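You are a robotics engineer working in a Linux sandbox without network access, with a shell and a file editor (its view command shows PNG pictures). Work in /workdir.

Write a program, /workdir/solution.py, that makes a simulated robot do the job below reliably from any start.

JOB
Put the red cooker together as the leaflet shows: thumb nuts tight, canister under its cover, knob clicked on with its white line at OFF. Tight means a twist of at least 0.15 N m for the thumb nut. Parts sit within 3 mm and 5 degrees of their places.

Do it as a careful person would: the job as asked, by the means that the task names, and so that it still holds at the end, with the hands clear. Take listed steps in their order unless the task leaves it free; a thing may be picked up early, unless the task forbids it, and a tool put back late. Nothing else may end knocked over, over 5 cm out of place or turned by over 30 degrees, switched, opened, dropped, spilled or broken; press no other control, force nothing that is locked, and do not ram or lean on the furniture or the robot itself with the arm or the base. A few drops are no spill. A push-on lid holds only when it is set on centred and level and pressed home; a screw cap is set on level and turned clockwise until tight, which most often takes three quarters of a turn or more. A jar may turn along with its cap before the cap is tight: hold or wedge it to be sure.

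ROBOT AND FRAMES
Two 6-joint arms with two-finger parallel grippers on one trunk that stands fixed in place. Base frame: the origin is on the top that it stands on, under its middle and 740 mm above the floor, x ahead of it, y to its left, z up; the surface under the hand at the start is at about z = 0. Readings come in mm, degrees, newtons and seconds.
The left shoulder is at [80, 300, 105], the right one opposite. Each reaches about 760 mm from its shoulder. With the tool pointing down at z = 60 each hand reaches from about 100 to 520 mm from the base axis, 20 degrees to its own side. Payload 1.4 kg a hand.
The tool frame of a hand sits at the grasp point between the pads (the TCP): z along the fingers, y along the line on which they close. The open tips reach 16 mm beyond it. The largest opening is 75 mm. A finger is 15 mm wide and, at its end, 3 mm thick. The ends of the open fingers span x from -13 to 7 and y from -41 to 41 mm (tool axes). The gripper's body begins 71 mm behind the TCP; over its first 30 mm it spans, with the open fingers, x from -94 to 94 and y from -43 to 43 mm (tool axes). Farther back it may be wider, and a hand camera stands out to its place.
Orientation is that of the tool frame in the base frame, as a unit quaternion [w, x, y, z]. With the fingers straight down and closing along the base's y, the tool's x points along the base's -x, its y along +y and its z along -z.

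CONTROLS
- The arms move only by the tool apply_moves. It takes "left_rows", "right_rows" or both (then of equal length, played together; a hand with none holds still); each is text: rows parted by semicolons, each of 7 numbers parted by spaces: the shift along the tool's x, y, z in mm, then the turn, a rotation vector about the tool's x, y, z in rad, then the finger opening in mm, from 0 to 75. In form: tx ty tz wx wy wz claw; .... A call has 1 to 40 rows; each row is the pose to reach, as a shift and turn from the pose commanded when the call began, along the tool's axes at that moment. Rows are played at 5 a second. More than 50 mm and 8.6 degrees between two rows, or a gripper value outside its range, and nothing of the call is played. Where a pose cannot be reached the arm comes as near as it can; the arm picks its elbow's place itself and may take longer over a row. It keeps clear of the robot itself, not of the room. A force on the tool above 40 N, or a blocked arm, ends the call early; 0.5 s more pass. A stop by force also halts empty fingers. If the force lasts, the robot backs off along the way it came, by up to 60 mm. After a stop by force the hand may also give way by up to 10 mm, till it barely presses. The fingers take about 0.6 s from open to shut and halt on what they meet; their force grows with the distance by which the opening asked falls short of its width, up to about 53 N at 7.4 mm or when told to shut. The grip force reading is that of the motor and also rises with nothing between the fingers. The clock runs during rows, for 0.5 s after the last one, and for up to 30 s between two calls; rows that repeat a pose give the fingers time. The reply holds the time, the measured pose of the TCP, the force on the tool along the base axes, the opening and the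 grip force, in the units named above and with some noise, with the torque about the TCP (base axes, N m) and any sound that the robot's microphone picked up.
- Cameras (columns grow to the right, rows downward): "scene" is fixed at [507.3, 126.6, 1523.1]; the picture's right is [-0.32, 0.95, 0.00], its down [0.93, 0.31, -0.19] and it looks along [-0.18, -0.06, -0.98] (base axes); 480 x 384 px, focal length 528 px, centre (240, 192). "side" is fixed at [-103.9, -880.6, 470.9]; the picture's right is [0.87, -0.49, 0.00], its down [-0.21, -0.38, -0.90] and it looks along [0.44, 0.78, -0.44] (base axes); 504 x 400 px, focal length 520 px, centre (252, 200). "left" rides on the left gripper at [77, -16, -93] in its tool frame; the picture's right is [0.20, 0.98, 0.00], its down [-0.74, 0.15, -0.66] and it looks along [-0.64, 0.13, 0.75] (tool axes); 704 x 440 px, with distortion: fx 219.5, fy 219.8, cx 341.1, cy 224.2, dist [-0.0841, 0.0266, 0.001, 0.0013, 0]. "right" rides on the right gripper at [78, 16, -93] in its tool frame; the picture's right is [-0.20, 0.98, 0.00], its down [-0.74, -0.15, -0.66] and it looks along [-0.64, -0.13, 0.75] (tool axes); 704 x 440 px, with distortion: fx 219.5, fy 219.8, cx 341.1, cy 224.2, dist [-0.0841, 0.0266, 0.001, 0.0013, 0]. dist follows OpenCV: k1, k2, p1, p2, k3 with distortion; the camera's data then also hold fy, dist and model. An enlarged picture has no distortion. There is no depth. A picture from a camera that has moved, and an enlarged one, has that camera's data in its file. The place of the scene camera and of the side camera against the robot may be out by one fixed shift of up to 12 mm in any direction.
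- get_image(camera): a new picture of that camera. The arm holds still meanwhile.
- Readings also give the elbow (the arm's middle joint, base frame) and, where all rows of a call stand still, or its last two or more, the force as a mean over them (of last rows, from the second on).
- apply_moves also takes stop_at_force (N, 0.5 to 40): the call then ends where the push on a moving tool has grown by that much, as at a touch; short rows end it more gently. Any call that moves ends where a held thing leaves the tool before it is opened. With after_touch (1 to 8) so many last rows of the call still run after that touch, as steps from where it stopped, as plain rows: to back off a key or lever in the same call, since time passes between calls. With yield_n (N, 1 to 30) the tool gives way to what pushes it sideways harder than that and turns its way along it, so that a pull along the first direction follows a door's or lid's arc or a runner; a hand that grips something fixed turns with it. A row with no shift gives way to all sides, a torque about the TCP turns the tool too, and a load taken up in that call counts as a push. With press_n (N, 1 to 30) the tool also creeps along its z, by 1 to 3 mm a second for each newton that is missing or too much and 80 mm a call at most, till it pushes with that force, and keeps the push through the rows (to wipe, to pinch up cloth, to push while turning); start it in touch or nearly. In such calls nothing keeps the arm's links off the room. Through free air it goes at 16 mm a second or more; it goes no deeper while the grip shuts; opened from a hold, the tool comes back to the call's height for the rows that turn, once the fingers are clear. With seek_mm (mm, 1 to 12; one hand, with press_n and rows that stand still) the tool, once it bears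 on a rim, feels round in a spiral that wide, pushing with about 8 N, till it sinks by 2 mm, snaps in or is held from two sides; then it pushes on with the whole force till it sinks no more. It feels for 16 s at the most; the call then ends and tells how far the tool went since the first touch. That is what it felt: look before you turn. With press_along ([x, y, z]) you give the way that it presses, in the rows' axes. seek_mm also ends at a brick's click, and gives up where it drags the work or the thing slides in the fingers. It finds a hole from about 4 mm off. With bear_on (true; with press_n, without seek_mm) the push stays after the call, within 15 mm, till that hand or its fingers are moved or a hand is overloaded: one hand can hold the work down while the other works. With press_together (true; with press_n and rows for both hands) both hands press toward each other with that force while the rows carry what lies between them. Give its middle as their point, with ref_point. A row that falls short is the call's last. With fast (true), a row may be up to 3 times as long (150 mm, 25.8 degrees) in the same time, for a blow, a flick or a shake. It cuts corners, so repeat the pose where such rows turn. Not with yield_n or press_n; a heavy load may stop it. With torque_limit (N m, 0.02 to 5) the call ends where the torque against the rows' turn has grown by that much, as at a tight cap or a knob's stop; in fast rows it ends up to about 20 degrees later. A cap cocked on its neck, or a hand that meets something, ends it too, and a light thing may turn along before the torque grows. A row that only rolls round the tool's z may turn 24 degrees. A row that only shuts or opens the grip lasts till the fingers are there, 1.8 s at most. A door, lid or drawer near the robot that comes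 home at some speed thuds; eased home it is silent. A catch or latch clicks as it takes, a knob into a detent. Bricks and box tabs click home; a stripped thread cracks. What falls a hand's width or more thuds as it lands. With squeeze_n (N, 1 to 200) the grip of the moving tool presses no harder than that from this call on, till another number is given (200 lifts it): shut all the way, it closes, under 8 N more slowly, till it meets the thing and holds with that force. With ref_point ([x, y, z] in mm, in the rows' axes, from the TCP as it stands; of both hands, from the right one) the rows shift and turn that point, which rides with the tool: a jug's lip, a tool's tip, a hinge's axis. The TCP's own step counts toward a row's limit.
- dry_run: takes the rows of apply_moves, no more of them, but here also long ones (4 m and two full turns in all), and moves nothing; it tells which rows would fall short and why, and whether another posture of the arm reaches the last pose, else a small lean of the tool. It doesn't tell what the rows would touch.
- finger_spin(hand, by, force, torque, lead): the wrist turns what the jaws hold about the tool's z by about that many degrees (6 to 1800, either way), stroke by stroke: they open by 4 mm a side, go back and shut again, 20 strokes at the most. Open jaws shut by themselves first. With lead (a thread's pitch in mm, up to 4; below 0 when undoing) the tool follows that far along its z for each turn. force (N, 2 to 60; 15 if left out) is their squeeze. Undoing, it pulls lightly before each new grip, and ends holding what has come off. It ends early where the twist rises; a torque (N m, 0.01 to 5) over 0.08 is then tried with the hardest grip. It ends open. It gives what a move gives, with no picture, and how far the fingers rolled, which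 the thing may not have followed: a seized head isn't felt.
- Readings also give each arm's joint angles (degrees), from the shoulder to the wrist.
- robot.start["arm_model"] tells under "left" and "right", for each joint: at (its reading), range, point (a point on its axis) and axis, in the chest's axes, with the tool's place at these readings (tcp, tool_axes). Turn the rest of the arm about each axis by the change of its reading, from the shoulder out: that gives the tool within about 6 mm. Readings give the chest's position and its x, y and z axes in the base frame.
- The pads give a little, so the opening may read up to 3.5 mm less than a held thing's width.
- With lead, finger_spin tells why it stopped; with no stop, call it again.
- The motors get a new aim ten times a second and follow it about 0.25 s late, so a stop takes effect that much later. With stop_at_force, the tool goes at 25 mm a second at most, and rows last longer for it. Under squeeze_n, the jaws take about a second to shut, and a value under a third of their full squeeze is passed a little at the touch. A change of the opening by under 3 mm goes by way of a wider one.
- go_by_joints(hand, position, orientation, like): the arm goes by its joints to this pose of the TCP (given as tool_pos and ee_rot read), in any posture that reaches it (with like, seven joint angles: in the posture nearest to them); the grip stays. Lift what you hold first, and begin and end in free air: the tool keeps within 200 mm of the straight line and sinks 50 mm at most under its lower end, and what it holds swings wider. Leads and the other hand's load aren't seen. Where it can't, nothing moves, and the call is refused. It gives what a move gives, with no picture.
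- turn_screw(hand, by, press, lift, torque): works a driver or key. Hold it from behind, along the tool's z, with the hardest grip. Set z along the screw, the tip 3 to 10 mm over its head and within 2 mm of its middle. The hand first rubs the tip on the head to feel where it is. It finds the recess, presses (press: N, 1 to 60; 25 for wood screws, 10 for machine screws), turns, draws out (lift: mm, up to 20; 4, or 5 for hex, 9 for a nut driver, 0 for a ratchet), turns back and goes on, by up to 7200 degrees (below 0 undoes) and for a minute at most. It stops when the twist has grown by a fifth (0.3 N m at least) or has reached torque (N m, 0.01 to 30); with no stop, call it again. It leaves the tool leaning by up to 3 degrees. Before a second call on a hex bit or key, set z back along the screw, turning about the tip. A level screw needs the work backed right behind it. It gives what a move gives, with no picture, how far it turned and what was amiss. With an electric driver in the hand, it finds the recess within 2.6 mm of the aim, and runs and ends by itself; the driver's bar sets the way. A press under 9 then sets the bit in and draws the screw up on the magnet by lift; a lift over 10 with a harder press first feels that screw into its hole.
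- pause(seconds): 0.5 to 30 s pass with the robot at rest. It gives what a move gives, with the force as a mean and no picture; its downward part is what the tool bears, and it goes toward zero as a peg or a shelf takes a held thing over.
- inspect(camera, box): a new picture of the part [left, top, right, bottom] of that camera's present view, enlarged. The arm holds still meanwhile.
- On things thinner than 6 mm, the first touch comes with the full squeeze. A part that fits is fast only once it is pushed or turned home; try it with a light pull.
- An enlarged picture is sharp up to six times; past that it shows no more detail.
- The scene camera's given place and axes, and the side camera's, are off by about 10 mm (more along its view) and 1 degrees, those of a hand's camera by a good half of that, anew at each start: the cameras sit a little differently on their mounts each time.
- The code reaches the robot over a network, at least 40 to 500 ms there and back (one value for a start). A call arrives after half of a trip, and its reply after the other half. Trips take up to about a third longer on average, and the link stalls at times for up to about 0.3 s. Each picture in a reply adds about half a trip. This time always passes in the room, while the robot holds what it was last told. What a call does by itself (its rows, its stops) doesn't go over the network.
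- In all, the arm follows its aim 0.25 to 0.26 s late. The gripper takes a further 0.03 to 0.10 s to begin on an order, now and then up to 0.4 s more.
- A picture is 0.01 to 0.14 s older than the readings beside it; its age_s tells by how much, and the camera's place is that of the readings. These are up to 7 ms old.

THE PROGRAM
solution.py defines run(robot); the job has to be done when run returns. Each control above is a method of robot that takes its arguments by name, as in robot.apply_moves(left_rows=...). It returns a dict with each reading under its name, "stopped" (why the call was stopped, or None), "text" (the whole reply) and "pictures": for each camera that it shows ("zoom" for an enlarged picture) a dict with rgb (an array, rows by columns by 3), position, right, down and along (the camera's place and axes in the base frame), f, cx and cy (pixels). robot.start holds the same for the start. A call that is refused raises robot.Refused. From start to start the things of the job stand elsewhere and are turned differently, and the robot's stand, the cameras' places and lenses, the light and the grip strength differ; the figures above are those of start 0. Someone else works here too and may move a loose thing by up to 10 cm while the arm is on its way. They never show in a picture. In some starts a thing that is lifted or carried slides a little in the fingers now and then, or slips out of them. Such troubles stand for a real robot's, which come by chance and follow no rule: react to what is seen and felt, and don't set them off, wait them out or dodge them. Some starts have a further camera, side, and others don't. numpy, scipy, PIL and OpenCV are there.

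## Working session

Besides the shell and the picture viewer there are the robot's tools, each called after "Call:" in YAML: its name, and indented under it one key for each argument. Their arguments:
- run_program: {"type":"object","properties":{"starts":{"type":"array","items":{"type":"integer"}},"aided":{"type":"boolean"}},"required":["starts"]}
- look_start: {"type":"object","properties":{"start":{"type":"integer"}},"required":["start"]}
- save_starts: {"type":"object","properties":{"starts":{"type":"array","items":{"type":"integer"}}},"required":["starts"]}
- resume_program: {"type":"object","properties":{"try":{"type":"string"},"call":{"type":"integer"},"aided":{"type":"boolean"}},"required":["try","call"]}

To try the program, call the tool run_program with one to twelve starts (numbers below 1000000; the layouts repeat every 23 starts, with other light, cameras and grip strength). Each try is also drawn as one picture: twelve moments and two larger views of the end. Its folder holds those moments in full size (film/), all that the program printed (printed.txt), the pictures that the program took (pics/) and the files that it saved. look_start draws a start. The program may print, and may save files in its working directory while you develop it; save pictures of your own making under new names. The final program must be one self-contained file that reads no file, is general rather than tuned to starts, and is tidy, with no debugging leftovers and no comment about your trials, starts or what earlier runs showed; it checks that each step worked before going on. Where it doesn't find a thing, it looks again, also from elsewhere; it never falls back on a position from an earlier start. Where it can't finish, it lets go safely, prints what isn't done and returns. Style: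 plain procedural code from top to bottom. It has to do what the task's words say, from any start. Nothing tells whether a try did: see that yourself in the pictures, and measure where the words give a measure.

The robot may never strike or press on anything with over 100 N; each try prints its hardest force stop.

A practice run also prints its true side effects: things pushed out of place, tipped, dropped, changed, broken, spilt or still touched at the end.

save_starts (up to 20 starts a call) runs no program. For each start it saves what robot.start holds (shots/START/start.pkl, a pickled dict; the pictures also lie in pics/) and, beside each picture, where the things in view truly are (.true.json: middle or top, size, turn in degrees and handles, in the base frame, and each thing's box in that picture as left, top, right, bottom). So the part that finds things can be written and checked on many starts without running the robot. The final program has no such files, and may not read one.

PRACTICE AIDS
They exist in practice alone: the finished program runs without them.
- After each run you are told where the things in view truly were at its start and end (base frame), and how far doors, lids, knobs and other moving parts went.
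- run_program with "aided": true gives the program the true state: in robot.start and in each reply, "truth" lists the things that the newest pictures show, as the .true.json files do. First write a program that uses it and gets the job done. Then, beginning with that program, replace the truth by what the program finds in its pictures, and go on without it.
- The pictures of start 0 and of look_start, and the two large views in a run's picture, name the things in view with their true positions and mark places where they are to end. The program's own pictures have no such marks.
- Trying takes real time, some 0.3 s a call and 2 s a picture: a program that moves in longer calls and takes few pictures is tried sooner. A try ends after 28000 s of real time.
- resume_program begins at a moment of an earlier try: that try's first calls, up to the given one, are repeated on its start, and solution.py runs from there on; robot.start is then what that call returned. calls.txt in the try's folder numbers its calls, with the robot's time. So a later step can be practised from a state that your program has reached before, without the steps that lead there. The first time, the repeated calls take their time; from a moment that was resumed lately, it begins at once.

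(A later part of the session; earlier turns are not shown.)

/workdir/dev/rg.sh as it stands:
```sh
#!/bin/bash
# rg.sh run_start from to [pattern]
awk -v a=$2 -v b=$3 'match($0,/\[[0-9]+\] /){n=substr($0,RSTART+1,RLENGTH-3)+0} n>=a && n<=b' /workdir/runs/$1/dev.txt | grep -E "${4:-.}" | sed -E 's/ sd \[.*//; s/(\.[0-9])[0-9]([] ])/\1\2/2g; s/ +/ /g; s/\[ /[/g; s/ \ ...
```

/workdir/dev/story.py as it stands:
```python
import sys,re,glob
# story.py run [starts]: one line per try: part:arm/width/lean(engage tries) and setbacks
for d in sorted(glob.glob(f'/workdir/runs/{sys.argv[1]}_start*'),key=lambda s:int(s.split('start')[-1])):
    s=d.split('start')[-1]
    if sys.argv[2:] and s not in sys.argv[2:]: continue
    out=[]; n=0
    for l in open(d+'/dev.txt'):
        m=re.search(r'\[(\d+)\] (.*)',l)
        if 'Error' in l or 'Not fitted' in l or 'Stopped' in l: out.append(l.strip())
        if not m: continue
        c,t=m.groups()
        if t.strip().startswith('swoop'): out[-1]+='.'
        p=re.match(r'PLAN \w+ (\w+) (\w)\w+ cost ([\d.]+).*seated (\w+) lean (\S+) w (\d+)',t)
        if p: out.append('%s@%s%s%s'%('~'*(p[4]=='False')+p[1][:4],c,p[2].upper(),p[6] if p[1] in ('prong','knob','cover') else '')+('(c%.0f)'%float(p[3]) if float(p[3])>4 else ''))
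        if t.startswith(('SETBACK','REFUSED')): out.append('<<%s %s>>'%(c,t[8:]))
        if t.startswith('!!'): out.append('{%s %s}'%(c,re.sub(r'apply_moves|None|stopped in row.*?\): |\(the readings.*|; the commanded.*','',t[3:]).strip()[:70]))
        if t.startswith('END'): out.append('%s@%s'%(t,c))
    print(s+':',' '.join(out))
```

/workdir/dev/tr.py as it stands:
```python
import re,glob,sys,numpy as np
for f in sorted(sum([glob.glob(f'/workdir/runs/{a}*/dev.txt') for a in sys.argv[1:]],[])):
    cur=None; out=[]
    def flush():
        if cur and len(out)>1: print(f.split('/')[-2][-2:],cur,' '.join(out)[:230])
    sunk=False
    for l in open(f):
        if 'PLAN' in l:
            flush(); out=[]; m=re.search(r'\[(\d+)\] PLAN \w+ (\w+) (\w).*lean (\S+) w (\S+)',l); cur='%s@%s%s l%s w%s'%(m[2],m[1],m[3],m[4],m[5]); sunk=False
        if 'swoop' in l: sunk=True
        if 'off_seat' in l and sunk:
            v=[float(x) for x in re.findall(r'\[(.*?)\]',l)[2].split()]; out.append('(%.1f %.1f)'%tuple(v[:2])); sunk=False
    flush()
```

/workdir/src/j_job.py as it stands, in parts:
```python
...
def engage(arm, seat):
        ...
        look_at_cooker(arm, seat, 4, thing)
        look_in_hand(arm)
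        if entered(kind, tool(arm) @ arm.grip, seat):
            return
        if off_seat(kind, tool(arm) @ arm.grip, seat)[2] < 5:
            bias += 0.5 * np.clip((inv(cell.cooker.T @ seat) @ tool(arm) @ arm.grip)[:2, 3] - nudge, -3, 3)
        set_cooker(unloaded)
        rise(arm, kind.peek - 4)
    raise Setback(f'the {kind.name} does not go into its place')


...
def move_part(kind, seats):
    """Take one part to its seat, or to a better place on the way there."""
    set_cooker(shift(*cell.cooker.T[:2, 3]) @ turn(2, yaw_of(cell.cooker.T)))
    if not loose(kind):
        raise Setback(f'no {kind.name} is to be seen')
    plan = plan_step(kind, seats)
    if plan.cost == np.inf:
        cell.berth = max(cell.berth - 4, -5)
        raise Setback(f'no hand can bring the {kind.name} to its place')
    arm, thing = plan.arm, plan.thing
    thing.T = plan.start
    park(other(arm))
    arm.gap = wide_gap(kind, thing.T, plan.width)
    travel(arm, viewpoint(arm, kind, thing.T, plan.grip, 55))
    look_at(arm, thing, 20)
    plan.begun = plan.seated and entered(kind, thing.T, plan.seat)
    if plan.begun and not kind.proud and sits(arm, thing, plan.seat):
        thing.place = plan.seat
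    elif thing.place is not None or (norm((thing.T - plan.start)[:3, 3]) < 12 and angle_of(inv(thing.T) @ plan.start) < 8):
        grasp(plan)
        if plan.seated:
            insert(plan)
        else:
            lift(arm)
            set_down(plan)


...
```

Call:
run_program:
  starts: [53,55,72,73,75,79,80,82,84,85,87,89]
  aided: true

```text
start 53: the program ran to its end; ended at 2030 s after 810 calls; force stops 0; side effects: none; picture: runs/027_start53/film.png
truly, at the start (base frame, mm): red cooker middle [397.0, 226.0, 42.0], turned -92.0 degrees; drip pan middle [442.0, 627.0, 19.0], turned 6.0 degrees; burner base middle [124.0, 684.0, 13.0], turned 83.0 degrees; flame ring middle [73.0, 547.0, 7.0], turned -121.0 degrees; burner cap middle [178.0, 295.0, 8.0], turned 165.0 degrees; pot prong middle [250.0, 14.0, 34.0], turned 178.0 degrees; pot prong middle [248.0, -33.0, 34.0], turned 178.0 degrees; pot prong middle [247.0, -80.0, 34.0], turned 178.0 degrees; pot prong middle [246.0, -127.0, 34.0], turned 178.0 degrees; blue gas canister middle [417.0, -3.0, 37.0], turned -92.0 degrees; canister cover middle [456.0, -104.0, 21.0], turned 84.0 degrees; thumb nut middle [405.0, -197.0, 17.0], turned 42.0 degrees; thumb nut middle [431.0, -311.0, 9.0], turned -66.0 degrees; control knob middle [234.0, -229.0, 18.0], turned 65.0 degrees; cooker leaflet middle [643.0, 256.0, 133.0], turned -90.0 degrees; slotted draining board middle [350.0, -89.0, 13.0], turned -92.0 degrees
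truly, at the end (base frame, mm): red cooker middle [395.0, 226.0, 42.0], turned -91.0 degrees; drip pan middle [397.0, 272.0, 71.0], turned -92.0 degrees; burner base middle [397.0, 273.0, 76.0], turned 1.0 degrees; flame ring middle [396.0, 273.0, 88.0], turned 158.0 degrees; burner cap middle [397.0, 273.0, 97.0], turned 13.0 degrees; pot prong middle [398.0, 338.0, 89.0], turned 88.0 degrees; pot prong middle [330.0, 274.0, 89.0], turned 179.0 degrees; pot prong middle [463.0, 270.0, 89.0], turned -2.0 degrees; pot prong middle [395.0, 206.0, 89.0], turned -91.0 degrees; blue gas canister middle [423.0, 113.0, 41.0], turned -91.0 degrees; canister cover middle [424.0, 113.0, 79.0], turned 89.0 degrees; thumb nut middle [336.0, 336.0, 72.0], turned 104.0 degrees; thumb nut middle [456.0, 209.0, 72.0], turned 87.0 degrees; control knob middle [299.0, 116.0, 86.0], turned -91.0 degrees; grey draining board middle [354.0, 543.0, 4.0], turned -89.0 degrees; green t-shirt middle [564.0, -585.0, 35.0], its own corners (two of the hem, then the upper outer ends) [[483.0, -580.0, 2.0], [559.0, -562.0, 1.0], [580.0, -683.0, 1.0], [503.0, -512.0, 3.0]], the middle of its top edge [656.0, -638.0, 2.0], 17% lying open

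start 55: the program ran to its end; ended at 759 s after 300 calls; force stops 0; side effects: none; picture: runs/027_start55/film.png
truly, at the start (base frame, mm): red cooker middle [364.0, -77.0, 42.0], turned -88.0 degrees; drip pan middle [450.0, 286.0, 19.0], turned -97.0 degrees; burner base middle [217.0, 333.0, 21.0], turned -174.0 degrees; flame ring middle [197.0, 164.0, 14.0], turned -1.0 degrees; burner cap middle [132.0, -31.0, 8.0], turned -17.0 degrees; pot prong middle [272.0, -287.0, 34.0], turned 180.0 degrees; pot prong middle [272.0, -334.0, 34.0], turned 180.0 degrees; pot prong middle [272.0, -381.0, 34.0], turned 180.0 degrees; pot prong middle [272.0, -428.0, 34.0], turned 180.0 degrees; blue gas canister middle [440.0, -299.0, 37.0], turned -90.0 degrees; canister cover middle [440.0, -402.0, 21.0], turned -90.0 degrees; thumb nut middle [513.0, -561.0, 9.0], turned 138.0 degrees; thumb nut middle [691.0, -371.0, 9.0], turned 84.0 degrees; control knob middle [318.0, -523.0, 20.0], turned -109.0 degrees; grey draining board middle [368.0, 247.0, 4.0], turned -87.0 degrees; slotted draining board middle [375.0, -387.0, 13.0], turned -90.0 degrees
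truly, at the end (base frame, mm): red cooker middle [364.0, -78.0, 42.0], turned -88.0 degrees; drip pan middle [364.0, -32.0, 71.0], turned -88.0 degrees; burner base middle [217.0, 333.0, 21.0], turned -174.0 degrees; flame ring middle [197.0, 164.0, 14.0], turned -1.0 degrees; burner cap middle [132.0, -31.0, 8.0], turned -17.0 degrees; pot prong middle [272.0, -287.0, 34.0], turned 180.0 degrees; pot prong middle [272.0, -334.0, 34.0], turned 180.0 degrees; pot prong middle [272.0, -381.0, 34.0], turned 180.0 degrees; pot prong middle [272.0, -428.0, 34.0], turned 180.0 degrees; blue gas canister middle [440.0, -299.0, 37.0], turned -90.0 degrees; canister cover middle [440.0, -402.0, 21.0], turned -90.0 degrees; thumb nut middle [427.0, -91.0, 72.0], turned -174.0 degrees; thumb nut middle [691.0, -371.0, 9.0], turned 84.0 degrees; control knob middle [318.0, -523.0, 20.0], turned -109.0 degrees; grey draining board middle [368.0, 247.0, 4.0], turned -87.0 degrees; slotted draining board middle [375.0, -387.0, 13.0], turned -90.0 degrees

start 72: the program ran to its end; ended at 1783 s after 692 calls; force stops 0; side effects: none; picture: runs/027_start72/film.png
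truly, at the start (base frame, mm): red cooker middle [266.0, 35.0, 42.0], turned 4.0 degrees; drip pan middle [428.0, 418.0, 19.0], turned -99.0 degrees; burner base middle [261.0, 489.0, 19.0], turned -76.0 degrees; flame ring middle [237.0, 378.0, 15.0], turned 79.0 degrees; burner cap middle [209.0, 288.0, 16.0], turned -74.0 degrees; pot prong middle [271.0, -174.0, 34.0], turned 178.0 degrees; pot prong middle [270.0, -221.0, 34.0], turned 178.0 degrees; pot prong middle [268.0, -268.0, 34.0], turned 178.0 degrees; pot prong middle [267.0, -315.0, 34.0], turned 178.0 degrees; blue gas canister middle [439.0, -192.0, 37.0], turned -92.0 degrees; canister cover middle [459.0, -351.0, 21.0], turned -89.0 degrees; thumb nut middle [424.0, -503.0, 9.0], turned 150.0 degrees; thumb nut middle [586.0, -445.0, 9.0], turned -101.0 degrees; control knob middle [198.0, -393.0, 21.0], turned -7.0 degrees; grey draining board middle [364.0, 345.0, 4.0], turned -94.0 degrees; slotted draining board middle [371.0, -278.0, 13.0], turned -92.0 degrees
truly, at the end (base frame, mm): red cooker middle [264.0, 36.0, 42.0], turned 4.0 degrees; drip pan middle [219.0, 31.0, 71.0], turned -176.0 degrees; burner base middle [218.0, 32.0, 76.0], turned 148.0 degrees; flame ring middle [219.0, 32.0, 88.0], turned -22.0 degrees; burner cap middle [219.0, 33.0, 97.0], turned -148.0 degrees; pot prong middle [214.0, 98.0, 89.0], turned 94.0 degrees; pot prong middle [153.0, 26.0, 89.0], turned -176.0 degrees; pot prong middle [224.0, -35.0, 89.0], turned -86.0 degrees; pot prong middle [285.0, 37.0, 89.0], turned 5.0 degrees; blue gas canister middle [374.0, 76.0, 41.0], turned 4.0 degrees; canister cover middle [375.0, 76.0, 79.0], turned 4.0 degrees; thumb nut middle [160.0, -34.0, 72.0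], turned -110.0 degrees; thumb nut middle [275.0, 99.0, 72.0], turned -51.0 degrees; control knob middle [383.0, -49.0, 86.0], turned 4.0 degrees; grey draining board middle [364.0, 345.0, 4.0], turned -94.0 degrees; slotted draining board middle [371.0, -278.0, 13.0], turned -92.0 degrees

start 73: the program ran to its end; ended at 1993 s after 926 calls; force stops 0; side effects: none; picture: runs/027_start73/film.png
truly, at the start (base frame, mm): red cooker middle [391.0, 138.0, 42.0], turned -94.0 degrees; drip pan middle [446.0, 533.0, 19.0], turned 140.0 degrees; burner base middle [218.0, 583.0, 21.0], turned 14.0 degrees; flame ring middle [157.0, 450.0, 7.0], turned 144.0 degrees; burner cap middle [185.0, 97.0, 8.0], turned -118.0 degrees; pot prong middle [272.0, -87.0, 34.0], turned 180.0 degrees; pot prong middle [272.0, -134.0, 34.0], turned 180.0 degrees; pot prong middle [272.0, -181.0, 34.0], turned 180.0 degrees; pot prong middle [272.0, -228.0, 34.0], turned 180.0 degrees; blue gas canister middle [440.0, -99.0, 37.0], turned -90.0 degrees; canister cover middle [440.0, -202.0, 21.0], turned -90.0 degrees; thumb nut middle [436.0, -401.0, 9.0], turned -9.0 degrees; thumb nut middle [572.0, -349.0, 9.0], turned 0.0 degrees; control knob middle [227.0, -306.0, 21.0], turned -174.0 degrees; slotted draining board middle [375.0, -187.0, 13.0], turned -90.0 degrees; grey draining board middle [370.0, 455.0, 4.0], turned -90.0 degrees
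truly, at the end (base frame, mm): red cooker middle [390.0, 139.0, 42.0], turned -94.0 degrees; drip pan middle [395.0, 187.0, 71.0], turned 86.0 degrees; burner base middle [393.0, 186.0, 76.0], turned -65.0 degrees; flame ring middle [394.0, 187.0, 88.0], turned 114.0 degrees; burner cap middle [394.0, 187.0, 97.0], turned -60.0 degrees; pot prong middle [399.0, 252.0, 89.0], turned 86.0 degrees; pot prong middle [328.0, 191.0, 89.0], turned 176.0 degrees; pot prong middle [390.0, 121.0, 89.0], turned -94.0 degrees; pot prong middle [461.0, 182.0, 89.0], turned -5.0 degrees; blue gas canister middle [415.0, 25.0, 41.0], turned -94.0 degrees; canister cover middle [414.0, 25.0, 79.0], turned -94.0 degrees; thumb nut middle [451.0, 120.0, 72.0], turned 141.0 degrees; thumb nut middle [336.0, 252.0, 72.0], turned 147.0 degrees; control knob middle [290.0, 34.0, 86.0], turned -94.0 degrees; grey draining board middle [371.0, 455.0, 4.0], turned -90.0 degrees; slotted draining board middle [375.0, -187.0, 13.0], turned -90.0 degrees

start 75: the program ran to its end; ended at 1133 s after 466 calls; force stops 0; side effects: none; picture: runs/027_start75/film.png
truly, at the start (base frame, mm): red cooker middle [365.0, 40.0, 42.0], turned -87.0 degrees; drip pan middle [405.0, 392.0, 19.0], turned -83.0 degrees; burner base middle [244.0, 439.0, 21.0], turned -90.0 degrees; flame ring middle [136.0, 453.0, 7.0], turned 72.0 degrees; burner cap middle [175.0, 269.0, 9.0], turned 49.0 degrees; pot prong middle [270.0, -177.0, 34.0], turned 175.0 degrees; pot prong middle [266.0, -224.0, 34.0], turned 175.0 degrees; pot prong middle [262.0, -271.0, 34.0], turned 175.0 degrees; pot prong middle [258.0, -318.0, 34.0], turned 175.0 degrees; blue gas canister middle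 [436.0, -204.0, 37.0], turned -95.0 degrees; canister cover middle [478.0, -337.0, 21.0], turned 79.0 degrees; thumb nut middle [328.0, -397.0, 17.0], turned -81.0 degrees; thumb nut middle [587.0, -443.0, 9.0], turned -176.0 degrees; control knob middle [221.0, -413.0, 19.0], turned 2.0 degrees; slotted draining board middle [364.0, -286.0, 13.0], turned -95.0 degrees; grey draining board middle [364.0, 351.0, 4.0], turned -90.0 degrees
truly, at the end (base frame, mm): red cooker middle [364.0, 39.0, 42.0], turned -87.0 degrees; drip pan middle [361.0, 86.0, 71.0], turned -87.0 degrees; burner base middle [362.0, 87.0, 76.0], turned -157.0 degrees; flame ring middle [361.0, 88.0, 88.0], turned -96.0 degrees; burner cap middle [175.0, 269.0, 9.0], turned 49.0 degrees; pot prong middle [270.0, -177.0, 34.0], turned 175.0 degrees; pot prong middle [266.0, -224.0, 34.0], turned 175.0 degrees; pot prong middle [262.0, -271.0, 34.0], turned 175.0 degrees; pot prong middle [258.0, -318.0, 34.0], turned 175.0 degrees; blue gas canister middle [436.0, -204.0, 37.0], turned -95.0 degrees; canister cover middle [478.0, -337.0, 21.0], turned 79.0 degrees; thumb nut middle [427.0, 28.0, 72.0], turned -42.0 degrees; thumb nut middle [297.0, 145.0, 72.0], turned -115.0 degrees; control knob middle [221.0, -413.0, 19.0], turned 2.0 degrees; grey draining board middle [364.0, 351.0, 4.0], turned -90.0 degrees; slotted draining board middle [364.0, -286.0, 13.0], turned -95.0 degrees

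start 79: the program ran to its end; ended at 2587 s after 1175 calls; force stops 0; side effects: none; picture: runs/027_start79/film.png
truly, at the start (base frame, mm): red cooker middle [372.0, 75.0, 42.0], turned -89.0 degrees; drip pan middle [489.0, 441.0, 19.0], turned -106.0 degrees; burner base middle [193.0, 479.0, 18.0], turned -22.0 degrees; flame ring middle [189.0, 69.0, 7.0], turned -108.0 degrees; burner cap middle [229.0, 368.0, 16.0], turned 48.0 degrees; pot prong middle [272.0, -137.0, 34.0], turned 180.0 degrees; pot prong middle [272.0, -184.0, 34.0], turned 180.0 degrees; pot prong middle [272.0, -231.0, 34.0], turned 180.0 degrees; pot prong middle [272.0, -278.0, 34.0], turned 180.0 degrees; blue gas canister middle [440.0, -149.0, 37.0], turned -90.0 degrees; canister cover middle [440.0, -252.0, 21.0], turned -90.0 degrees; thumb nut middle [419.0, -376.0, 10.0], turned 30.0 degrees; thumb nut middle [656.0, -320.0, 9.0], turned -98.0 degrees; control knob middle [294.0, -319.0, 21.0], turned 57.0 degrees; slotted draining board middle [375.0, -237.0, 13.0], turned -90.0 degrees; grey draining board middle [374.0, 397.0, 4.0], turned -90.0 degrees
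truly, at the end (base frame, mm): red cooker middle [386.0, 72.0, 42.0], turned -78.0 degrees; drip pan middle [375.0, 118.0, 71.0], turned 102.0 degrees; burner base middle [376.0, 118.0, 76.0], turned 136.0 degrees; flame ring middle [376.0, 119.0, 88.0], turned -21.0 degrees; burner cap middle [376.0, 119.0, 97.0], turned -30.0 degrees; pot prong middle [361.0, 183.0, 89.0], turned 102.0 degrees; pot prong middle [439.0, 132.0, 89.0], turned 12.0 degrees; pot prong middle [310.0, 104.0, 89.0], turned -169.0 degrees; pot prong middle [389.0, 53.0, 89.0], turned -77.0 degrees; blue gas canister middle [480.0, -98.0, 29.0], turned 98.0 degrees; canister cover middle [440.0, -256.0, 21.0], turned -90.0 degrees; thumb nut middle [449.0, 71.0, 72.0], turned 97.0 degrees; thumb nut middle [302.0, 165.0, 72.0], turned -60.0 degrees; control knob middle [319.0, -57.0, 86.0], turned -77.0 degrees; grey draining board middle [374.0, 397.0, 4.0], turned -90.0 degrees; slotted draining board middle [375.0, -242.0, 13.0], turned -90.0 degrees

start 80: the program ran to its end; ended at 1801 s after 828 calls; force stops 0; side effects: none; picture: runs/027_start80/film.png
truly, at the start (base frame, mm): red cooker middle [395.0, 136.0, 42.0], turned -87.0 degrees; drip pan middle [480.0, 480.0, 19.0], turned 101.0 degrees; burner base middle [206.0, 529.0, 21.0], turned -94.0 degrees; flame ring middle [191.0, 169.0, 7.0], turned 77.0 degrees; burner cap middle [196.0, 332.0, 13.0], turned 124.0 degrees; pot prong middle [272.0, -87.0, 34.0], turned 180.0 degrees; pot prong middle [272.0, -134.0, 34.0], turned 180.0 degrees; pot prong middle [272.0, -181.0, 34.0], turned 180.0 degrees; pot prong middle [272.0, -228.0, 34.0], turned 180.0 degrees; blue gas canister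 middle [440.0, -99.0, 37.0], turned -90.0 degrees; canister cover middle [440.0, -202.0, 21.0], turned -90.0 degrees; thumb nut middle [361.0, -308.0, 17.0], turned -176.0 degrees; thumb nut middle [509.0, -312.0, 17.0], turned 86.0 degrees; control knob middle [192.0, -367.0, 13.0], turned 120.0 degrees; slotted draining board middle [375.0, -187.0, 13.0], turned -90.0 degrees; grey draining board middle [375.0, 453.0, 4.0], turned -90.0 degrees
truly, at the end (base frame, mm): red cooker middle [394.0, 136.0, 42.0], turned -87.0 degrees; drip pan middle [393.0, 183.0, 71.0], turned 93.0 degrees; burner base middle [392.0, 183.0, 76.0], turned -168.0 degrees; flame ring middle [392.0, 184.0, 88.0], turned 157.0 degrees; burner cap middle [392.0, 184.0, 97.0], turned 135.0 degrees; pot prong middle [390.0, 249.0, 89.0], turned 93.0 degrees; pot prong middle [327.0, 180.0, 89.0], turned -178.0 degrees; pot prong middle [459.0, 187.0, 89.0], turned 2.0 degrees; pot prong middle [397.0, 117.0, 89.0], turned -87.0 degrees; blue gas canister middle [432.0, 26.0, 41.0], turned -87.0 degrees; canister cover middle [431.0, 26.0, 79.0], turned -88.0 degrees; thumb nut middle [327.0, 242.0, 72.0], turned -32.0 degrees; thumb nut middle [457.0, 124.0, 72.0], turned -161.0 degrees; control knob middle [307.0, 20.0, 86.0], turned -87.0 degrees; grey draining board middle [375.0, 453.0, 4.0], turned -90.0 degrees; slotted draining board middle [375.0, -187.0, 13.0], turned -90.0 degrees

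start 82: the program ran to its end; ended at 2098 s after 1079 calls; force stops 0; side effects: none; picture: runs/027_start82/film.png
truly, at the start (base frame, mm): red cooker middle [383.0, 129.0, 42.0], turned -94.0 degrees; drip pan middle [456.0, 493.0, 19.0], turned -18.0 degrees; burner base middle [226.0, 530.0, 21.0], turned 154.0 degrees; flame ring middle [195.0, 349.0, 13.0], turned -109.0 degrees; burner cap middle [148.0, 187.0, 8.0], turned -89.0 degrees; pot prong middle [272.0, -87.0, 34.0], turned 180.0 degrees; pot prong middle [272.0, -134.0, 34.0], turned 180.0 degrees; pot prong middle [272.0, -181.0, 34.0], turned 180.0 degrees; pot prong middle [272.0, -228.0, 34.0], turned 180.0 degrees; blue gas canister middle [440.0, -99.0, 37.0], turned -90.0 degrees; canister cover middle [440.0, -202.0, 21.0], turned -90.0 degrees; thumb nut middle [431.0, -302.0, 17.0], turned 28.0 degrees; thumb nut middle [594.0, -357.0, 9.0], turned -142.0 degrees; control knob middle [188.0, -355.0, 13.0], turned 136.0 degrees; slotted draining board middle [375.0, -187.0, 13.0], turned -90.0 degrees; grey draining board middle [375.0, 453.0, 4.0], turned -90.0 degrees
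truly, at the end (base frame, mm): red cooker middle [381.0, 127.0, 42.0], turned -95.0 degrees; drip pan middle [385.0, 174.0, 71.0], turned -95.0 degrees; burner base middle [385.0, 174.0, 76.0], turned 89.0 degrees; flame ring middle [384.0, 174.0, 88.0], turned 61.0 degrees; burner cap middle [385.0, 174.0, 97.0], turned -99.0 degrees; pot prong middle [391.0, 239.0, 89.0], turned 85.0 degrees; pot prong middle [451.0, 168.0, 89.0], turned -5.0 degrees; pot prong middle [380.0, 108.0, 89.0], turned -94.0 degrees; pot prong middle [319.0, 179.0, 89.0], turned 175.0 degrees; blue gas canister middle [403.0, 13.0, 41.0], turned -95.0 degrees; canister cover middle [402.0, 12.0, 79.0], turned -95.0 degrees; thumb nut middle [441.0, 106.0, 72.0], turned 76.0 degrees; thumb nut middle [329.0, 241.0, 72.0], turned -22.0 degrees; control knob middle [278.0, 24.0, 86.0], turned -96.0 degrees; grey draining board middle [375.0, 453.0, 4.0], turned -90.0 degrees; slotted draining board middle [375.0, -187.0, 13.0], turned -90.0 degrees

start 84: the program ran to its end; ended at 3273 s after 1717 calls; force stops 0; side effects: none; picture: runs/027_start84/film.png
truly, at the start (base frame, mm): red cooker middle [394.0, 90.0, 42.0], turned -87.0 degrees; drip pan middle [441.0, 457.0, 19.0], turned 94.0 degrees; burner base middle [227.0, 386.0, 21.0], turned -167.0 degrees; flame ring middle [250.0, 589.0, 7.0], turned -18.0 degrees; burner cap middle [192.0, 82.0, 8.0], turned 14.0 degrees; pot prong middle [271.0, -129.0, 34.0], turned 179.0 degrees; pot prong middle [271.0, -176.0, 34.0], turned 179.0 degrees; pot prong middle [270.0, -223.0, 34.0], turned 179.0 degrees; pot prong middle [270.0, -270.0, 34.0], turned 179.0 degrees; blue gas canister middle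 [439.0, -143.0, 37.0], turned -91.0 degrees; canister cover middle [438.0, -246.0, 21.0], turned -91.0 degrees; thumb nut middle [358.0, -352.0, 17.0], turned 25.0 degrees; thumb nut middle [367.0, -462.0, 9.0], turned 33.0 degrees; control knob middle [190.0, -281.0, 18.0], turned -17.0 degrees; slotted draining board middle [373.0, -230.0, 13.0], turned -91.0 degrees; grey draining board middle [375.0, 403.0, 4.0], turned -90.0 degrees
truly, at the end (base frame, mm): red cooker middle [392.0, 87.0, 42.0], turned -87.0 degrees; drip pan middle [388.0, 134.0, 71.0], turned 93.0 degrees; burner base middle [389.0, 133.0, 76.0], turned 121.0 degrees; flame ring middle [389.0, 134.0, 88.0], turned 78.0 degrees; burner cap middle [389.0, 134.0, 97.0], turned 75.0 degrees; pot prong middle [385.0, 200.0, 89.0], turned 93.0 degrees; pot prong middle [455.0, 138.0, 89.0], turned 3.0 degrees; pot prong middle [459.0, 177.0, 66.0], turned 3.0 degrees; pot prong middle [322.0, 130.0, 89.0], turned -177.0 degrees; blue gas canister middle [439.0, -143.0, 37.0], turned -91.0 degrees; canister cover middle [438.0, -246.0, 21.0], turned -91.0 degrees; thumb nut middle [324.0, 192.0, 72.0], turned 80.0 degrees; thumb nut middle [455.0, 75.0, 72.0], turned 101.0 degrees; control knob middle [190.0, -281.0, 18.0], turned -17.0 degrees; slotted draining board middle [373.0, -230.0, 13.0], turned -91.0 degrees

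start 85: the program ran to its end; ended at 1264 s after 550 calls; force stops 0; side effects: none; picture: runs/027_start85/film.png
truly, at the start (base frame, mm): red cooker middle [358.0, 27.0, 42.0], turned -93.0 degrees; drip pan middle [505.0, 410.0, 19.0], turned 58.0 degrees; burner base middle [217.0, 478.0, 21.0], turned -137.0 degrees; flame ring middle [268.0, 238.0, 15.0], turned -179.0 degrees; burner cap middle [131.0, 207.0, 8.0], turned 166.0 degrees; pot prong middle [252.0, -209.0, 34.0], turned -178.0 degrees; pot prong middle [253.0, -256.0, 34.0], turned -178.0 degrees; pot prong middle [255.0, -303.0, 34.0], turned -178.0 degrees; pot prong middle [256.0, -350.0, 34.0], turned -178.0 degrees; blue gas canister middle [420.0, -215.0, 37.0], turned -88.0 degrees; canister cover middle [423.0, -318.0, 21.0], turned -88.0 degrees; thumb nut middle [387.0, -514.0, 9.0], turned 130.0 degrees; thumb nut middle [510.0, -427.0, 17.0], turned 15.0 degrees; control knob middle [323.0, -413.0, 21.0], turned 52.0 degrees; grey draining board middle [375.0, 353.0, 4.0], turned -90.0 degrees; slotted draining board middle [358.0, -305.0, 13.0], turned -88.0 degrees
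truly, at the end (base frame, mm): red cooker middle [357.0, 26.0, 42.0], turned -93.0 degrees; drip pan middle [358.0, 73.0, 71.0], turned -93.0 degrees; burner base middle [358.0, 73.0, 76.0], turned 141.0 degrees; flame ring middle [358.0, 73.0, 88.0], turned 133.0 degrees; burner cap middle [111.0, 304.0, 8.0], turned 166.0 degrees; pot prong middle [252.0, -209.0, 34.0], turned -178.0 degrees; pot prong middle [253.0, -256.0, 34.0], turned -178.0 degrees; pot prong middle [255.0, -303.0, 34.0], turned -178.0 degrees; pot prong middle [256.0, -350.0, 34.0], turned -178.0 degrees; blue gas canister middle [420.0, -215.0, 37.0], turned -88.0 degrees; canister cover middle [423.0, -318.0, 21.0], turned -88.0 degrees; thumb nut middle [418.0, 8.0, 72.0], turned -154.0 degrees; thumb nut middle [300.0, 137.0, 72.0], turned 89.0 degrees; control knob middle [323.0, -413.0, 21.0], turned 52.0 degrees; grey draining board middle [375.0, 353.0, 4.0], turned -90.0 degrees; slotted draining board middle [358.0, -305.0, 13.0], turned -88.0 degrees

start 87: the program ran to its end; ended at 1814 s after 826 calls; force stops 0; side effects: none; picture: runs/027_start87/film.png
truly, at the start (base frame, mm): red cooker middle [369.0, 236.0, 42.0], turned -91.0 degrees; drip pan middle [420.0, 614.0, 19.0], turned 85.0 degrees; burner base middle [153.0, 601.0, 17.0], turned -44.0 degrees; flame ring middle [151.0, 205.0, 7.0], turned 90.0 degrees; burner cap middle [200.0, 737.0, 8.0], turned 146.0 degrees; pot prong middle [241.0, 18.0, 34.0], turned 176.0 degrees; pot prong middle [237.0, -29.0, 34.0], turned 176.0 degrees; pot prong middle [234.0, -76.0, 34.0], turned 176.0 degrees; pot prong middle [230.0, -123.0, 34.0], turned 176.0 degrees; blue gas canister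 middle [408.0, -7.0, 37.0], turned -94.0 degrees; canister cover middle [400.0, -110.0, 21.0], turned -94.0 degrees; thumb nut middle [378.0, -198.0, 17.0], turned 73.0 degrees; thumb nut middle [554.0, -204.0, 9.0], turned -177.0 degrees; control knob middle [277.0, -210.0, 21.0], turned 169.0 degrees; cooker leaflet middle [629.0, 220.0, 133.0], turned -90.0 degrees; slotted draining board middle [336.0, -90.0, 13.0], turned -94.0 degrees
truly, at the end (base frame, mm): red cooker middle [366.0, 234.0, 42.0], turned -89.0 degrees; drip pan middle [366.0, 282.0, 71.0], turned 91.0 degrees; burner base middle [365.0, 281.0, 76.0], turned 136.0 degrees; flame ring middle [364.0, 281.0, 88.0], turned 121.0 degrees; burner cap middle [364.0, 282.0, 97.0], turned 106.0 degrees; pot prong middle [365.0, 348.0, 89.0], turned 91.0 degrees; pot prong middle [299.0, 281.0, 89.0], turned -178.0 degrees; pot prong middle [432.0, 282.0, 89.0], turned 2.0 degrees; pot prong middle [367.0, 216.0, 89.0], turned -89.0 degrees; blue gas canister middle [398.0, 123.0, 41.0], turned -89.0 degrees; canister cover middle [398.0, 123.0, 79.0], turned -89.0 degrees; thumb nut middle [303.0, 343.0, 72.0], turned 166.0 degrees; thumb nut middle [428.0, 220.0, 72.0], turned -54.0 degrees; control knob middle [274.0, 122.0, 86.0], turned -89.0 degrees; grey draining board middle [339.0, 551.0, 4.0], turned -90.0 degrees; green t-shirt middle [564.0, -585.0, 35.0], its own corners (two of the hem, then the upper outer ends) [[483.0, -580.0, 2.0], [559.0, -562.0, 1.0], [580.0, -683.0, 1.0], [503.0, -512.0, 3.0]], the middle of its top edge [656.0, -638.0, 2.0], 17% lying open

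start 89: the program ran to its end; ended at 2319 s after 1189 calls; force stops 0; side effects: none; picture: runs/027_start89/film.png
truly, at the start (base frame, mm): red cooker middle [375.0, 133.0, 42.0], turned -90.0 degrees; drip pan middle [427.0, 453.0, 19.0], turned -88.0 degrees; burner base middle [417.0, 650.0, 13.0], turned 179.0 degrees; flame ring middle [115.0, 468.0, 7.0], turned -21.0 degrees; burner cap middle [192.0, 292.0, 8.0], turned -52.0 degrees; pot prong middle [255.0, -84.0, 34.0], turned -177.0 degrees; pot prong middle [257.0, -131.0, 34.0], turned -177.0 degrees; pot prong middle [259.0, -178.0, 34.0], turned -177.0 degrees; pot prong middle [261.0, -225.0, 34.0], turned -177.0 degrees; blue gas canister middle [424.0, -88.0, 37.0], turned -87.0 degrees; canister cover middle [428.0, -191.0, 21.0], turned -87.0 degrees; thumb nut middle [402.0, -390.0, 9.0], turned 138.0 degrees; thumb nut middle [597.0, -325.0, 9.0], turned 8.0 degrees; control knob middle [249.0, -392.0, 13.0], turned -74.0 degrees; slotted draining board middle [363.0, -179.0, 13.0], turned -87.0 degrees; grey draining board middle [375.0, 453.0, 4.0], turned -90.0 degrees
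truly, at the end (base frame, mm): red cooker middle [373.0, 132.0, 42.0], turned -91.0 degrees; drip pan middle [374.0, 179.0, 71.0], turned -90.0 degrees; burner base middle [374.0, 179.0, 76.0], turned 121.0 degrees; flame ring middle [374.0, 179.0, 88.0], turned -136.0 degrees; burner cap middle [374.0, 179.0, 97.0], turned 111.0 degrees; pot prong middle [440.0, 178.0, 89.0], turned 0.0 degrees; pot prong middle [374.0, 245.0, 89.0], turned 89.0 degrees; pot prong middle [308.0, 179.0, 89.0], turned 179.0 degrees; pot prong middle [373.0, 113.0, 89.0], turned -90.0 degrees; blue gas canister middle [404.0, 20.0, 41.0], turned -91.0 degrees; canister cover middle [403.0, 20.0, 79.0], turned -91.0 degrees; thumb nut middle [312.0, 242.0, 72.0], turned -117.0 degrees; thumb nut middle [435.0, 116.0, 72.0], turned 62.0 degrees; control knob middle [279.0, 21.0, 86.0], turned -90.0 degrees; grey draining board middle [375.0, 453.0, 4.0], turned -90.0 degrees; slotted draining board middle [363.0, -180.0, 13.0], turned -87.0 degrees
```

```bash
cd /workdir; python3 dev/story.py 027 | sed -E 's/the (thumb |burner |pot |gas |control )?//g; s/no hand can bring/nohand/g; s/ to its place//g'
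```

```text
53: pan@114L. nut@150L nut@152L. ~nut@249R nut@273L nut@276L. base@375L. ring@408L. cap@437L.. pron@482L56. pron@517L5.. pron@566L56. pron@608L5 pron@610L5. pron@643L56. ~knob@680R11 ~knob@683R11 knob@706L11. {734 heard: snap} cani@739L. cove@774L11(c5) cove@776L11(c5). END t=2954 cpu=261@810
55: pan@89L. nut@125R nut@128R nut@130R nut@132R nut@134R. ~nut@226R(c7) <<230 nut is not where it was>> ~nut@238R(c8) <<240 nut is not where it was>> ~nut@248R(c8) <<250 nut is not where it was>> ~nut@258R(c10) <<260 nut is not where it was>> ~nut@268R(c11) <<270 nut is not where it was>> ~nut@278R(c13) <<280 nohand nut>> <<287 nohand nut>> <<291 nohand nut>> <<295 nohand nut>> <<299 nohand nut>> Not fitted: thumb nut, burner base, flame ring, burner cap, pot prong, control knob, gas canister, canister cover. END t=1430 cpu=205@300
72: pan@78L. nut@113R. nut@217R.. base@330L base@333L. ring@369L. cap@399L. pron@426R56. pron@467R56. pron@501R56. pron@535R56. ~knob@568R35 knob@592R11. {620 heard: snap} cani@625R. cove@657R55. END t=2701 cpu=224@692
73: pan@90L. ~nut@132R nut@156L.......... ~nut@353R nut@379L. base@482L. ring@517L. cap@549L. pron@582L56. pron@619L5.. pron@663L56. pron@700L5.. pron@746L56... knob@805R35.. {848 heard: snap} cani@853R. cove@893R55 cove@895R55. END t=3104 cpu=276@926
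75: pan@78L. nut@112R.. nut@253R. base@378L. ring@411L. cap@440L cap@442L cap@444L cap@446L cap@448L cap@450L cap@452L cap@454L cap@456L cap@458L cap@460L Not fitted: burner cap, pot prong, control knob, gas canister, canister cover. END t=2013 cpu=155@466
79: pan@96L. nut@133R. <<199 nut is not where it was>> nut@210L <<225 cooker is not where it was>> nut@250L nut@312R. base@430L base@433L. ring@468L. cap@501L. pron@532R56. pron@568L56.. pron@614L5..... pron@701L5 pron@703L5............... <<922 prong does not go into its place>> pron@943L56. pron@977R56. knob@1016R11. {1044 heard: snap} cani@1049R {1063 held thing left tool} <<1063 right arm was held up>> cani@1075R {1088 held thing left tool} <<1088 right arm was held up>> <<1125 nohand canister>> <<1135 nohand canister>> <<1145 nohand canister>> <<1155 nohand canister>> <<1165 nohand canister>> <<1175 nohand canister>> AssertionError: too many setbacks END t=3753 cpu=361@1175
80: pan@89L. ~nut@124R nut@148L. ~nut@245R nut@270L. {358 held thing left tool} <<358 left arm was held up>> nut@369L base@391L. ring@426L. cap@456L cap@458L(c5). <<494 cap does not sit in its place>> cap@504L pron@509L56. pron@548L5.. pron@598L56. pron@632L5. pron@663L56. <<701 prong does not sit in its place>> pron@711L56 knob@716R11 knob@719R11. {746 heard: snap} cani@751R. cove@792R55. END t=2781 cpu=287@828
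82: pan@89L. nut@125R. ~nut@285R ~nut@287R nut@312L. base@411L. ring@444L ring@446L. cap@477L. pron@508R56. pron@547L56. pron@581L5.. pron@630L5 pron@632L5............... <<865 prong does not go into its place>> pron@883L56. pron@919L56.. knob@965R35 knob@968R35. {995 heard: snap} cani@1000R. cove@1041R55 cove@1043R55. END t=3314 cpu=322@1079
84: pan@91L. nut@126R nut@129R. nut@291R..... base@505L. ring@541L. cap@574L. pron@605R56.. pron@659L56 pron@662L56. pron@699L5. <<734 prong does not sit in its place>> pron@741L56 <<744 prong is not where it was>> pron@799L5 pron@854L5............... <<1079 prong does not go into its place>> pron@1141L56. pron@1225L56.. pron@1390L56(c4) pron@1393L5.......... pron@1520L56 <<1527 prong is not where it was>> ~pron@1620L56 <<1623 prong is not where it was>> AssertionError: too slow END t=5003 cpu=1049@1718
85: pan@78L pan@80L. nut@113R... nut@248R. base@357L. ring@392L.. cap@438R <<444 cap is not where it was>> <<460 nohand cap>> <<470 nohand cap>> <<480 nohand cap>> <<490 nohand cap>> <<500 nohand cap>> <<510 nohand cap>> <<520 nohand cap>> <<530 nohand cap>> <<540 nohand cap>> <<550 nohand cap>> AssertionError: too many setbacks END t=2131 cpu=215@550
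87: pan@79L <<88 fingers do not get round drip pan>> pan@97L. nut@132L nut@134L <<136 nut is not where it was>> nut@147L nut@149L... ~nut@277R ~nut@280R nut@304L nut@307L.. base@419L base@421L. ring@458L. cap@489L. pron@520L56. <<553 prong does not sit in its place>> pron@560L5 pron@565L56. pron@607L5. pron@643L56... knob@704R11. {735 heard: snap} cani@740L. cove@776L55 cove@778L55 <<781 left hand has met something>> cove@788R55 cove@790L11 cove@793L11 cove@795L11 cove@797L11 cove@799L11. END t=2807 cpu=285@826
89: pan@83L. nut@123R <<129 nut is not where it was>> nut@140R.. ~nut@329R nut@352L {354 left hand out of reach, approached as far as arm can: row 29 (row } <<354 left arm was held up>> nut@365L nut@367L. base@490L. ring@526L. cap@556L cap@558L(c5). pron@589L56 pron@591L56. <<628 prong does not sit in its place>> pron@638L56.. pron@689L5 pron@691L5............... <<904 prong does not go into its place>> pron@922L56 pron@924L56. pron@964L56. pron@995L56. knob@1032R35.... {1100 heard: snap} cani@1105R. cove@1143R55.. END t=3583 cpu=349@1189
```

```bash
cd /workdir; python3 dev/tr.py 027; W=190 dev/rg.sh 027_start82 630 700 'PLAN|sink|swoop|off_seat|SETB|look_in|look_at_seat'
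```

```text
53 cap@437l l0 w58 (-0.8 -3.3) (-0.1 -0.9)
53 prong@517l l15 w5.9 (0.5 0.2) (-0.8 -1.1)
72 nut@217r l30 w26 (0.0 -0.4) (0.5 1.5)
73 nut@156l l10 w26 (-3.1 -1.0) (1.3 2.3) (-1.4 -3.2) (1.4 1.7) (-2.9 -0.1) (0.6 0.1) (0.8 -0.2) (-1.6 -2.6) (1.8 3.6) (-1.0 -0.5)
73 prong@619l l15 w5.9 (0.7 1.5) (-1.9 -0.7)
73 prong@700l l5 w5.9 (-0.3 0.9) (3.2 1.0)
73 prong@746l l25 w56.0 (-0.2 1.7) (0.1 -1.9) (-0.0 -0.1)
73 knob@805r l15 w35.8 (-0.4 -1.4) (-0.7 1.4)
75 nut@112r l20 w26 (-0.1 1.5) (0.3 -0.6)
79 prong@568l l25 w56.0 (-2.0 1.0) (0.6 -1.0)
79 prong@614l l10 w5.9 (1.7 2.4) (-0.3 -2.3) (-4.1 -1.4) (1.0 1.1) (-0.6 -0.6)
79 prong@703l l20 w5.9 (1.0 -2.7) (0.1 1.2) (-1.5 -3.9) (1.1 2.6) (1.4 0.9) (-2.3 -0.1) (2.8 -0.1) (-1.1 -3.0) (2.4 1.5) (-2.9 2.4) (1.7 -1.0) (-3.4 -2.2) (1.4 2.5) (-2.3 -0.0) (5.1 -0.4)
80 prong@548l l15 w5.9 (-0.5 1.4) (-1.2 -0.6)
82 prong@581l l15 w5.9 (-0.5 2.1) (-0.8 -0.7)
82 prong@632l l10 w5.9 (0.5 -2.0) (1.2 -1.1) (0.1 -2.0) (0.0 1.3) (0.7 -0.3) (-0.9 0.1) (1.5 0.1) (-0.8 -3.4) (0.7 3.4) (-3.3 1.8) (1.8 -2.2) (-2.6 0.5) (3.3 -0.1) (-4.7 0.9) (4.5 0.6)
82 prong@919l l25 w56.0 (-1.1 2.1) (0.0 -0.5)
84 nut@291r l35 w26 (2.9 -3.3) (0.1 1.7) (-1.0 -2.4) (-0.5 1.4) (-0.1 -1.0)
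84 prong@605r l30 w56.0 (1.1 -1.5) (-0.1 0.2)
84 prong@854l l20 w5.9 (1.0 -2.6) (0.7 1.0) (0.6 -1.4) (-1.3 0.9) (-0.8 0.2) (-1.0 -0.9) (2.5 -0.7) (0.2 -2.3) (-1.4 2.5) (-1.5 2.9) (1.9 -3.9) (-1.5 -1.6) (2.4 2.8) (-3.6 0.8) (3.0 -0.2)
84 prong@1225l l25 w56.0 (-1.6 1.1) (0.6 -1.1)
84 prong@1393l l15 w5.9 (0.6 2.7) (-0.6 -0.4) (0.1 -1.6) (1.0 1.3) (-0.9 -1.5) (-1.6 1.1) (2.2 0.4) (-0.9 -4.2) (1.0 4.4) (-4.5 -0.6)
85 nut@113r l15 w26 (-1.4 -1.4) (0.8 0.6) (0.6 -1.0)
85 ring@392l l0 w58 (0.9 2.7) (-0.1 -0.4)
87 nut@149l l35 w26 (1.6 2.1) (1.3 -2.4) (0.1 0.2)
87 nut@307l l10 w26 (-2.3 0.2) (-0.8 -0.3)
87 prong@643l l5 w56.0 (-0.5 1.2) (-0.3 0.8) (0.2 -1.1)
89 nut@140r l35 w26 (-0.1 1.7) (-0.7 -0.3)
89 prong@638l l5 w56.0 (-0.2 -1.1) (0.2 0.8)
89 prong@691l l15 w5.9 (1.6 -0.2) (0.5 -0.9) (1.2 -1.7) (-0.3 2.4) (0.6 0.7) (-4.0 -1.2) (4.6 -0.2) (-2.3 -1.5) (0.4 3.4) (-1.5 -0.5) (2.1 -1.5) (-2.4 -1.6) (1.6 3.3) (-3.2 -0.5) (2.1 0.6)
89 knob@1032r l10 w35.8 (-1.2 -0.4) (2.3 1.6) (-0.4 -3.0) (0.0 2.1)
89 cover@1143r l15 w55.6 (0.1 2.5) (0.8 0.3)
[630] off_seat [0.73 0.2 0.4] [0.1 -0.9 0.2 -0.4 0.0 -0.1] [([451.0, 168.0, 89.0], -5.0, 0)]
[630] PLAN pot prong left cost 3.3 from [278.29 -87.7 5.9] tilt 0 to [393.4 241.5 63.] seated True lean 10 w 5.9 t=2319 cpu=197
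[632] PLAN pot prong left cost 3.4 from [272.99 -90.9 16.4] tilt 2 to [393.4 241.5 63.] seated True lean 10 w 5.9 t=2327 cpu=200
[642] sink left 0.6 [2.2, -3.9, -0.6] [-0.08 0.4]
[645] look_in_hand 0.69 d [0.0 -0.3 0.1] a [-0.3 -0.0 0.3]
[645] look_in_hand 0.67 d [-1.5 -0.4 3.2] a [-0.3 -0.1 0.5]
[645] look_in_hand 0.69 d [0.7 -0.4 2.9] a [-1.5 5.7 -0.5]
[648] look_in_hand 0.44 d [-0.2 0.1 -0.1] a [-0.1 0.1 0.0]
[648] look_in_hand 0.57 d [-0.7 2.6 -1.0] a [0.3 0.3 -0.2]
[648] look_in_hand 0.58 d [-0.7 4.8 -1.9] a [0.7 -2.0 0.1]
[648] look_at_seat 0.88 d [-0.0 -0.0 -0.] a [0. -0. 0.]
[652] look_in_hand 0.51 d [-0.0 0.0 0.0] a [0.0 0.0 -0.]
[652] look_in_hand 0.51 d [-0.2 1.1 0.9] a [0.1 0.0 -0.2]
[652] look_in_hand 0.52 d [-0.3 3.8 -0.6] a [0.8 -3.4 0.2]
[652] look_at_seat 0.88 d [-0.1 -0.1 -0.] a [0. -0. 0.]
[657] swoop [0.83 0.7 -1.4 -0.3 0.2 -0.2]
[660] sink left 14.4 [0.1, -0.8, 31.8] [-0.98 0.9]
[662] look_in_hand 0.62 d [-0.0 0.1 0.0] a [-0.0 0.0 0.0]
[662] look_in_hand 0.62 d [-0.1 1.0 0.7] a [0.0 0.0 -0.0]
[662] look_in_hand 0.63 d [-0.1 3.4 -0.9] a [0.6 -3.3 0.4]
[662] off_seat [1.36 19.9 1.5] [0.4 -1.9 19.8 -1.5 0. 0.1] [([393.0, 232.0, 104.0], 85.0, 2)]
[662] off_seat [1.36 19.9 1.5] [0.4 -1.9 19.8 -1.5 0. 0.1] [([393.0, 232.0, 104.0], 85.0, 2)]
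[668] look_in_hand 0.50 d [-0.0 0.0 0.1] a [0.1 -0.0 -0.0]
[668] look_in_hand 0.50 d [-0.3 1.1 1.0] a [0.3 0.0 -0.3]
[668] look_in_hand 0.50 d [-0.5 1.1 1.1] a [0.3 0.1 -0.6]
[668] look_at_seat 0.87 d [-0.1 -0.0 -0.] a [0. -0. 0.]
[673] swoop [0.55 1.0 -1.4 -0.3 0.2 0.1]
[674] sink left 17.9 [-0.7, -0.4, 22.4] [-0.64 0.9]
[676] look_in_hand 0.62 d [0.0 0.0 0.0] a [-0.0 -0.0 0.0]
[676] look_in_hand 0.62 d [-0.1 1.0 0.9] a [0.0 0.0 -0.1]
[676] look_in_hand 0.63 d [-0.2 3.5 -0.7] a [0.6 -3.3 0.3]
[676] off_seat [1.09 20.1 1.5] [1.2 -1.1 19.8 -1.3 -0.5 -0.1] [([392.0, 233.0, 103.0], 85.0, 2)]
[676] off_seat [1.09 20.1 1.5] [1.2 -1.1 19.8 -1.3 -0.5 -0.1] [([392.0, 233.0, 103.0], 85.0, 2)]
[682] look_in_hand 0.48 d [-0.0 0.0 0.0] a [0.0 0.0 -0.0]
[682] look_in_hand 0.49 d [-0.2 1.1 0.8] a [0.1 0.0 -0.2]
[682] look_in_hand 0.50 d [-0.4 3.8 -0.8] a [0.8 -3.5 0.1]
[682] look_at_seat 0.86 d [0.0 -0.0 -0.] a [0. -0. 0.]
[687] swoop [0.47 0.8 -1.8 -0.4 0. 0.0]
[690] sink left 14.4 [0.6, -0.7, 28.0] [-0.76 1.9]
[692] look_in_hand 0.62 d [0.0 0.1 0.] a [-0.0 0.0 -0.]
[692] look_in_hand 0.62 d [-0.1 1.1 0.8] a [0.0 0.0 -0.1]
[692] look_in_hand 0.63 d [-0.1 3.6 -0.8] a [0.6 -3.3 0.3]
[692] off_seat [1.19 19.9 1.7] [0.1 -1.9 19.7 -1.7 -0.2 -0.1] [([393.0, 232.0, 103.0], 85.0, 2)]
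[692] off_seat [1.19 19.9 1.7] [0.1 -1.9 19.7 -1.7 -0.2 -0.1] [([393.0, 232.0, 103.0], 85.0, 2)]
[698] look_in_hand 0.50 d [0.0 0.0 0.0] a [0.0 -0. -0.0]
[698] look_in_hand 0.50 d [-0.2 1.3 1.1] a [0.1 0.0 -0.2]
[698] look_in_hand 0.51 d [-0.3 4.0 -0.5] a [0.7 -3.5 0.2]
[698] look_at_seat 0.87 d [-0.0 0.0 -0.] a [0. -0. 0.]
```

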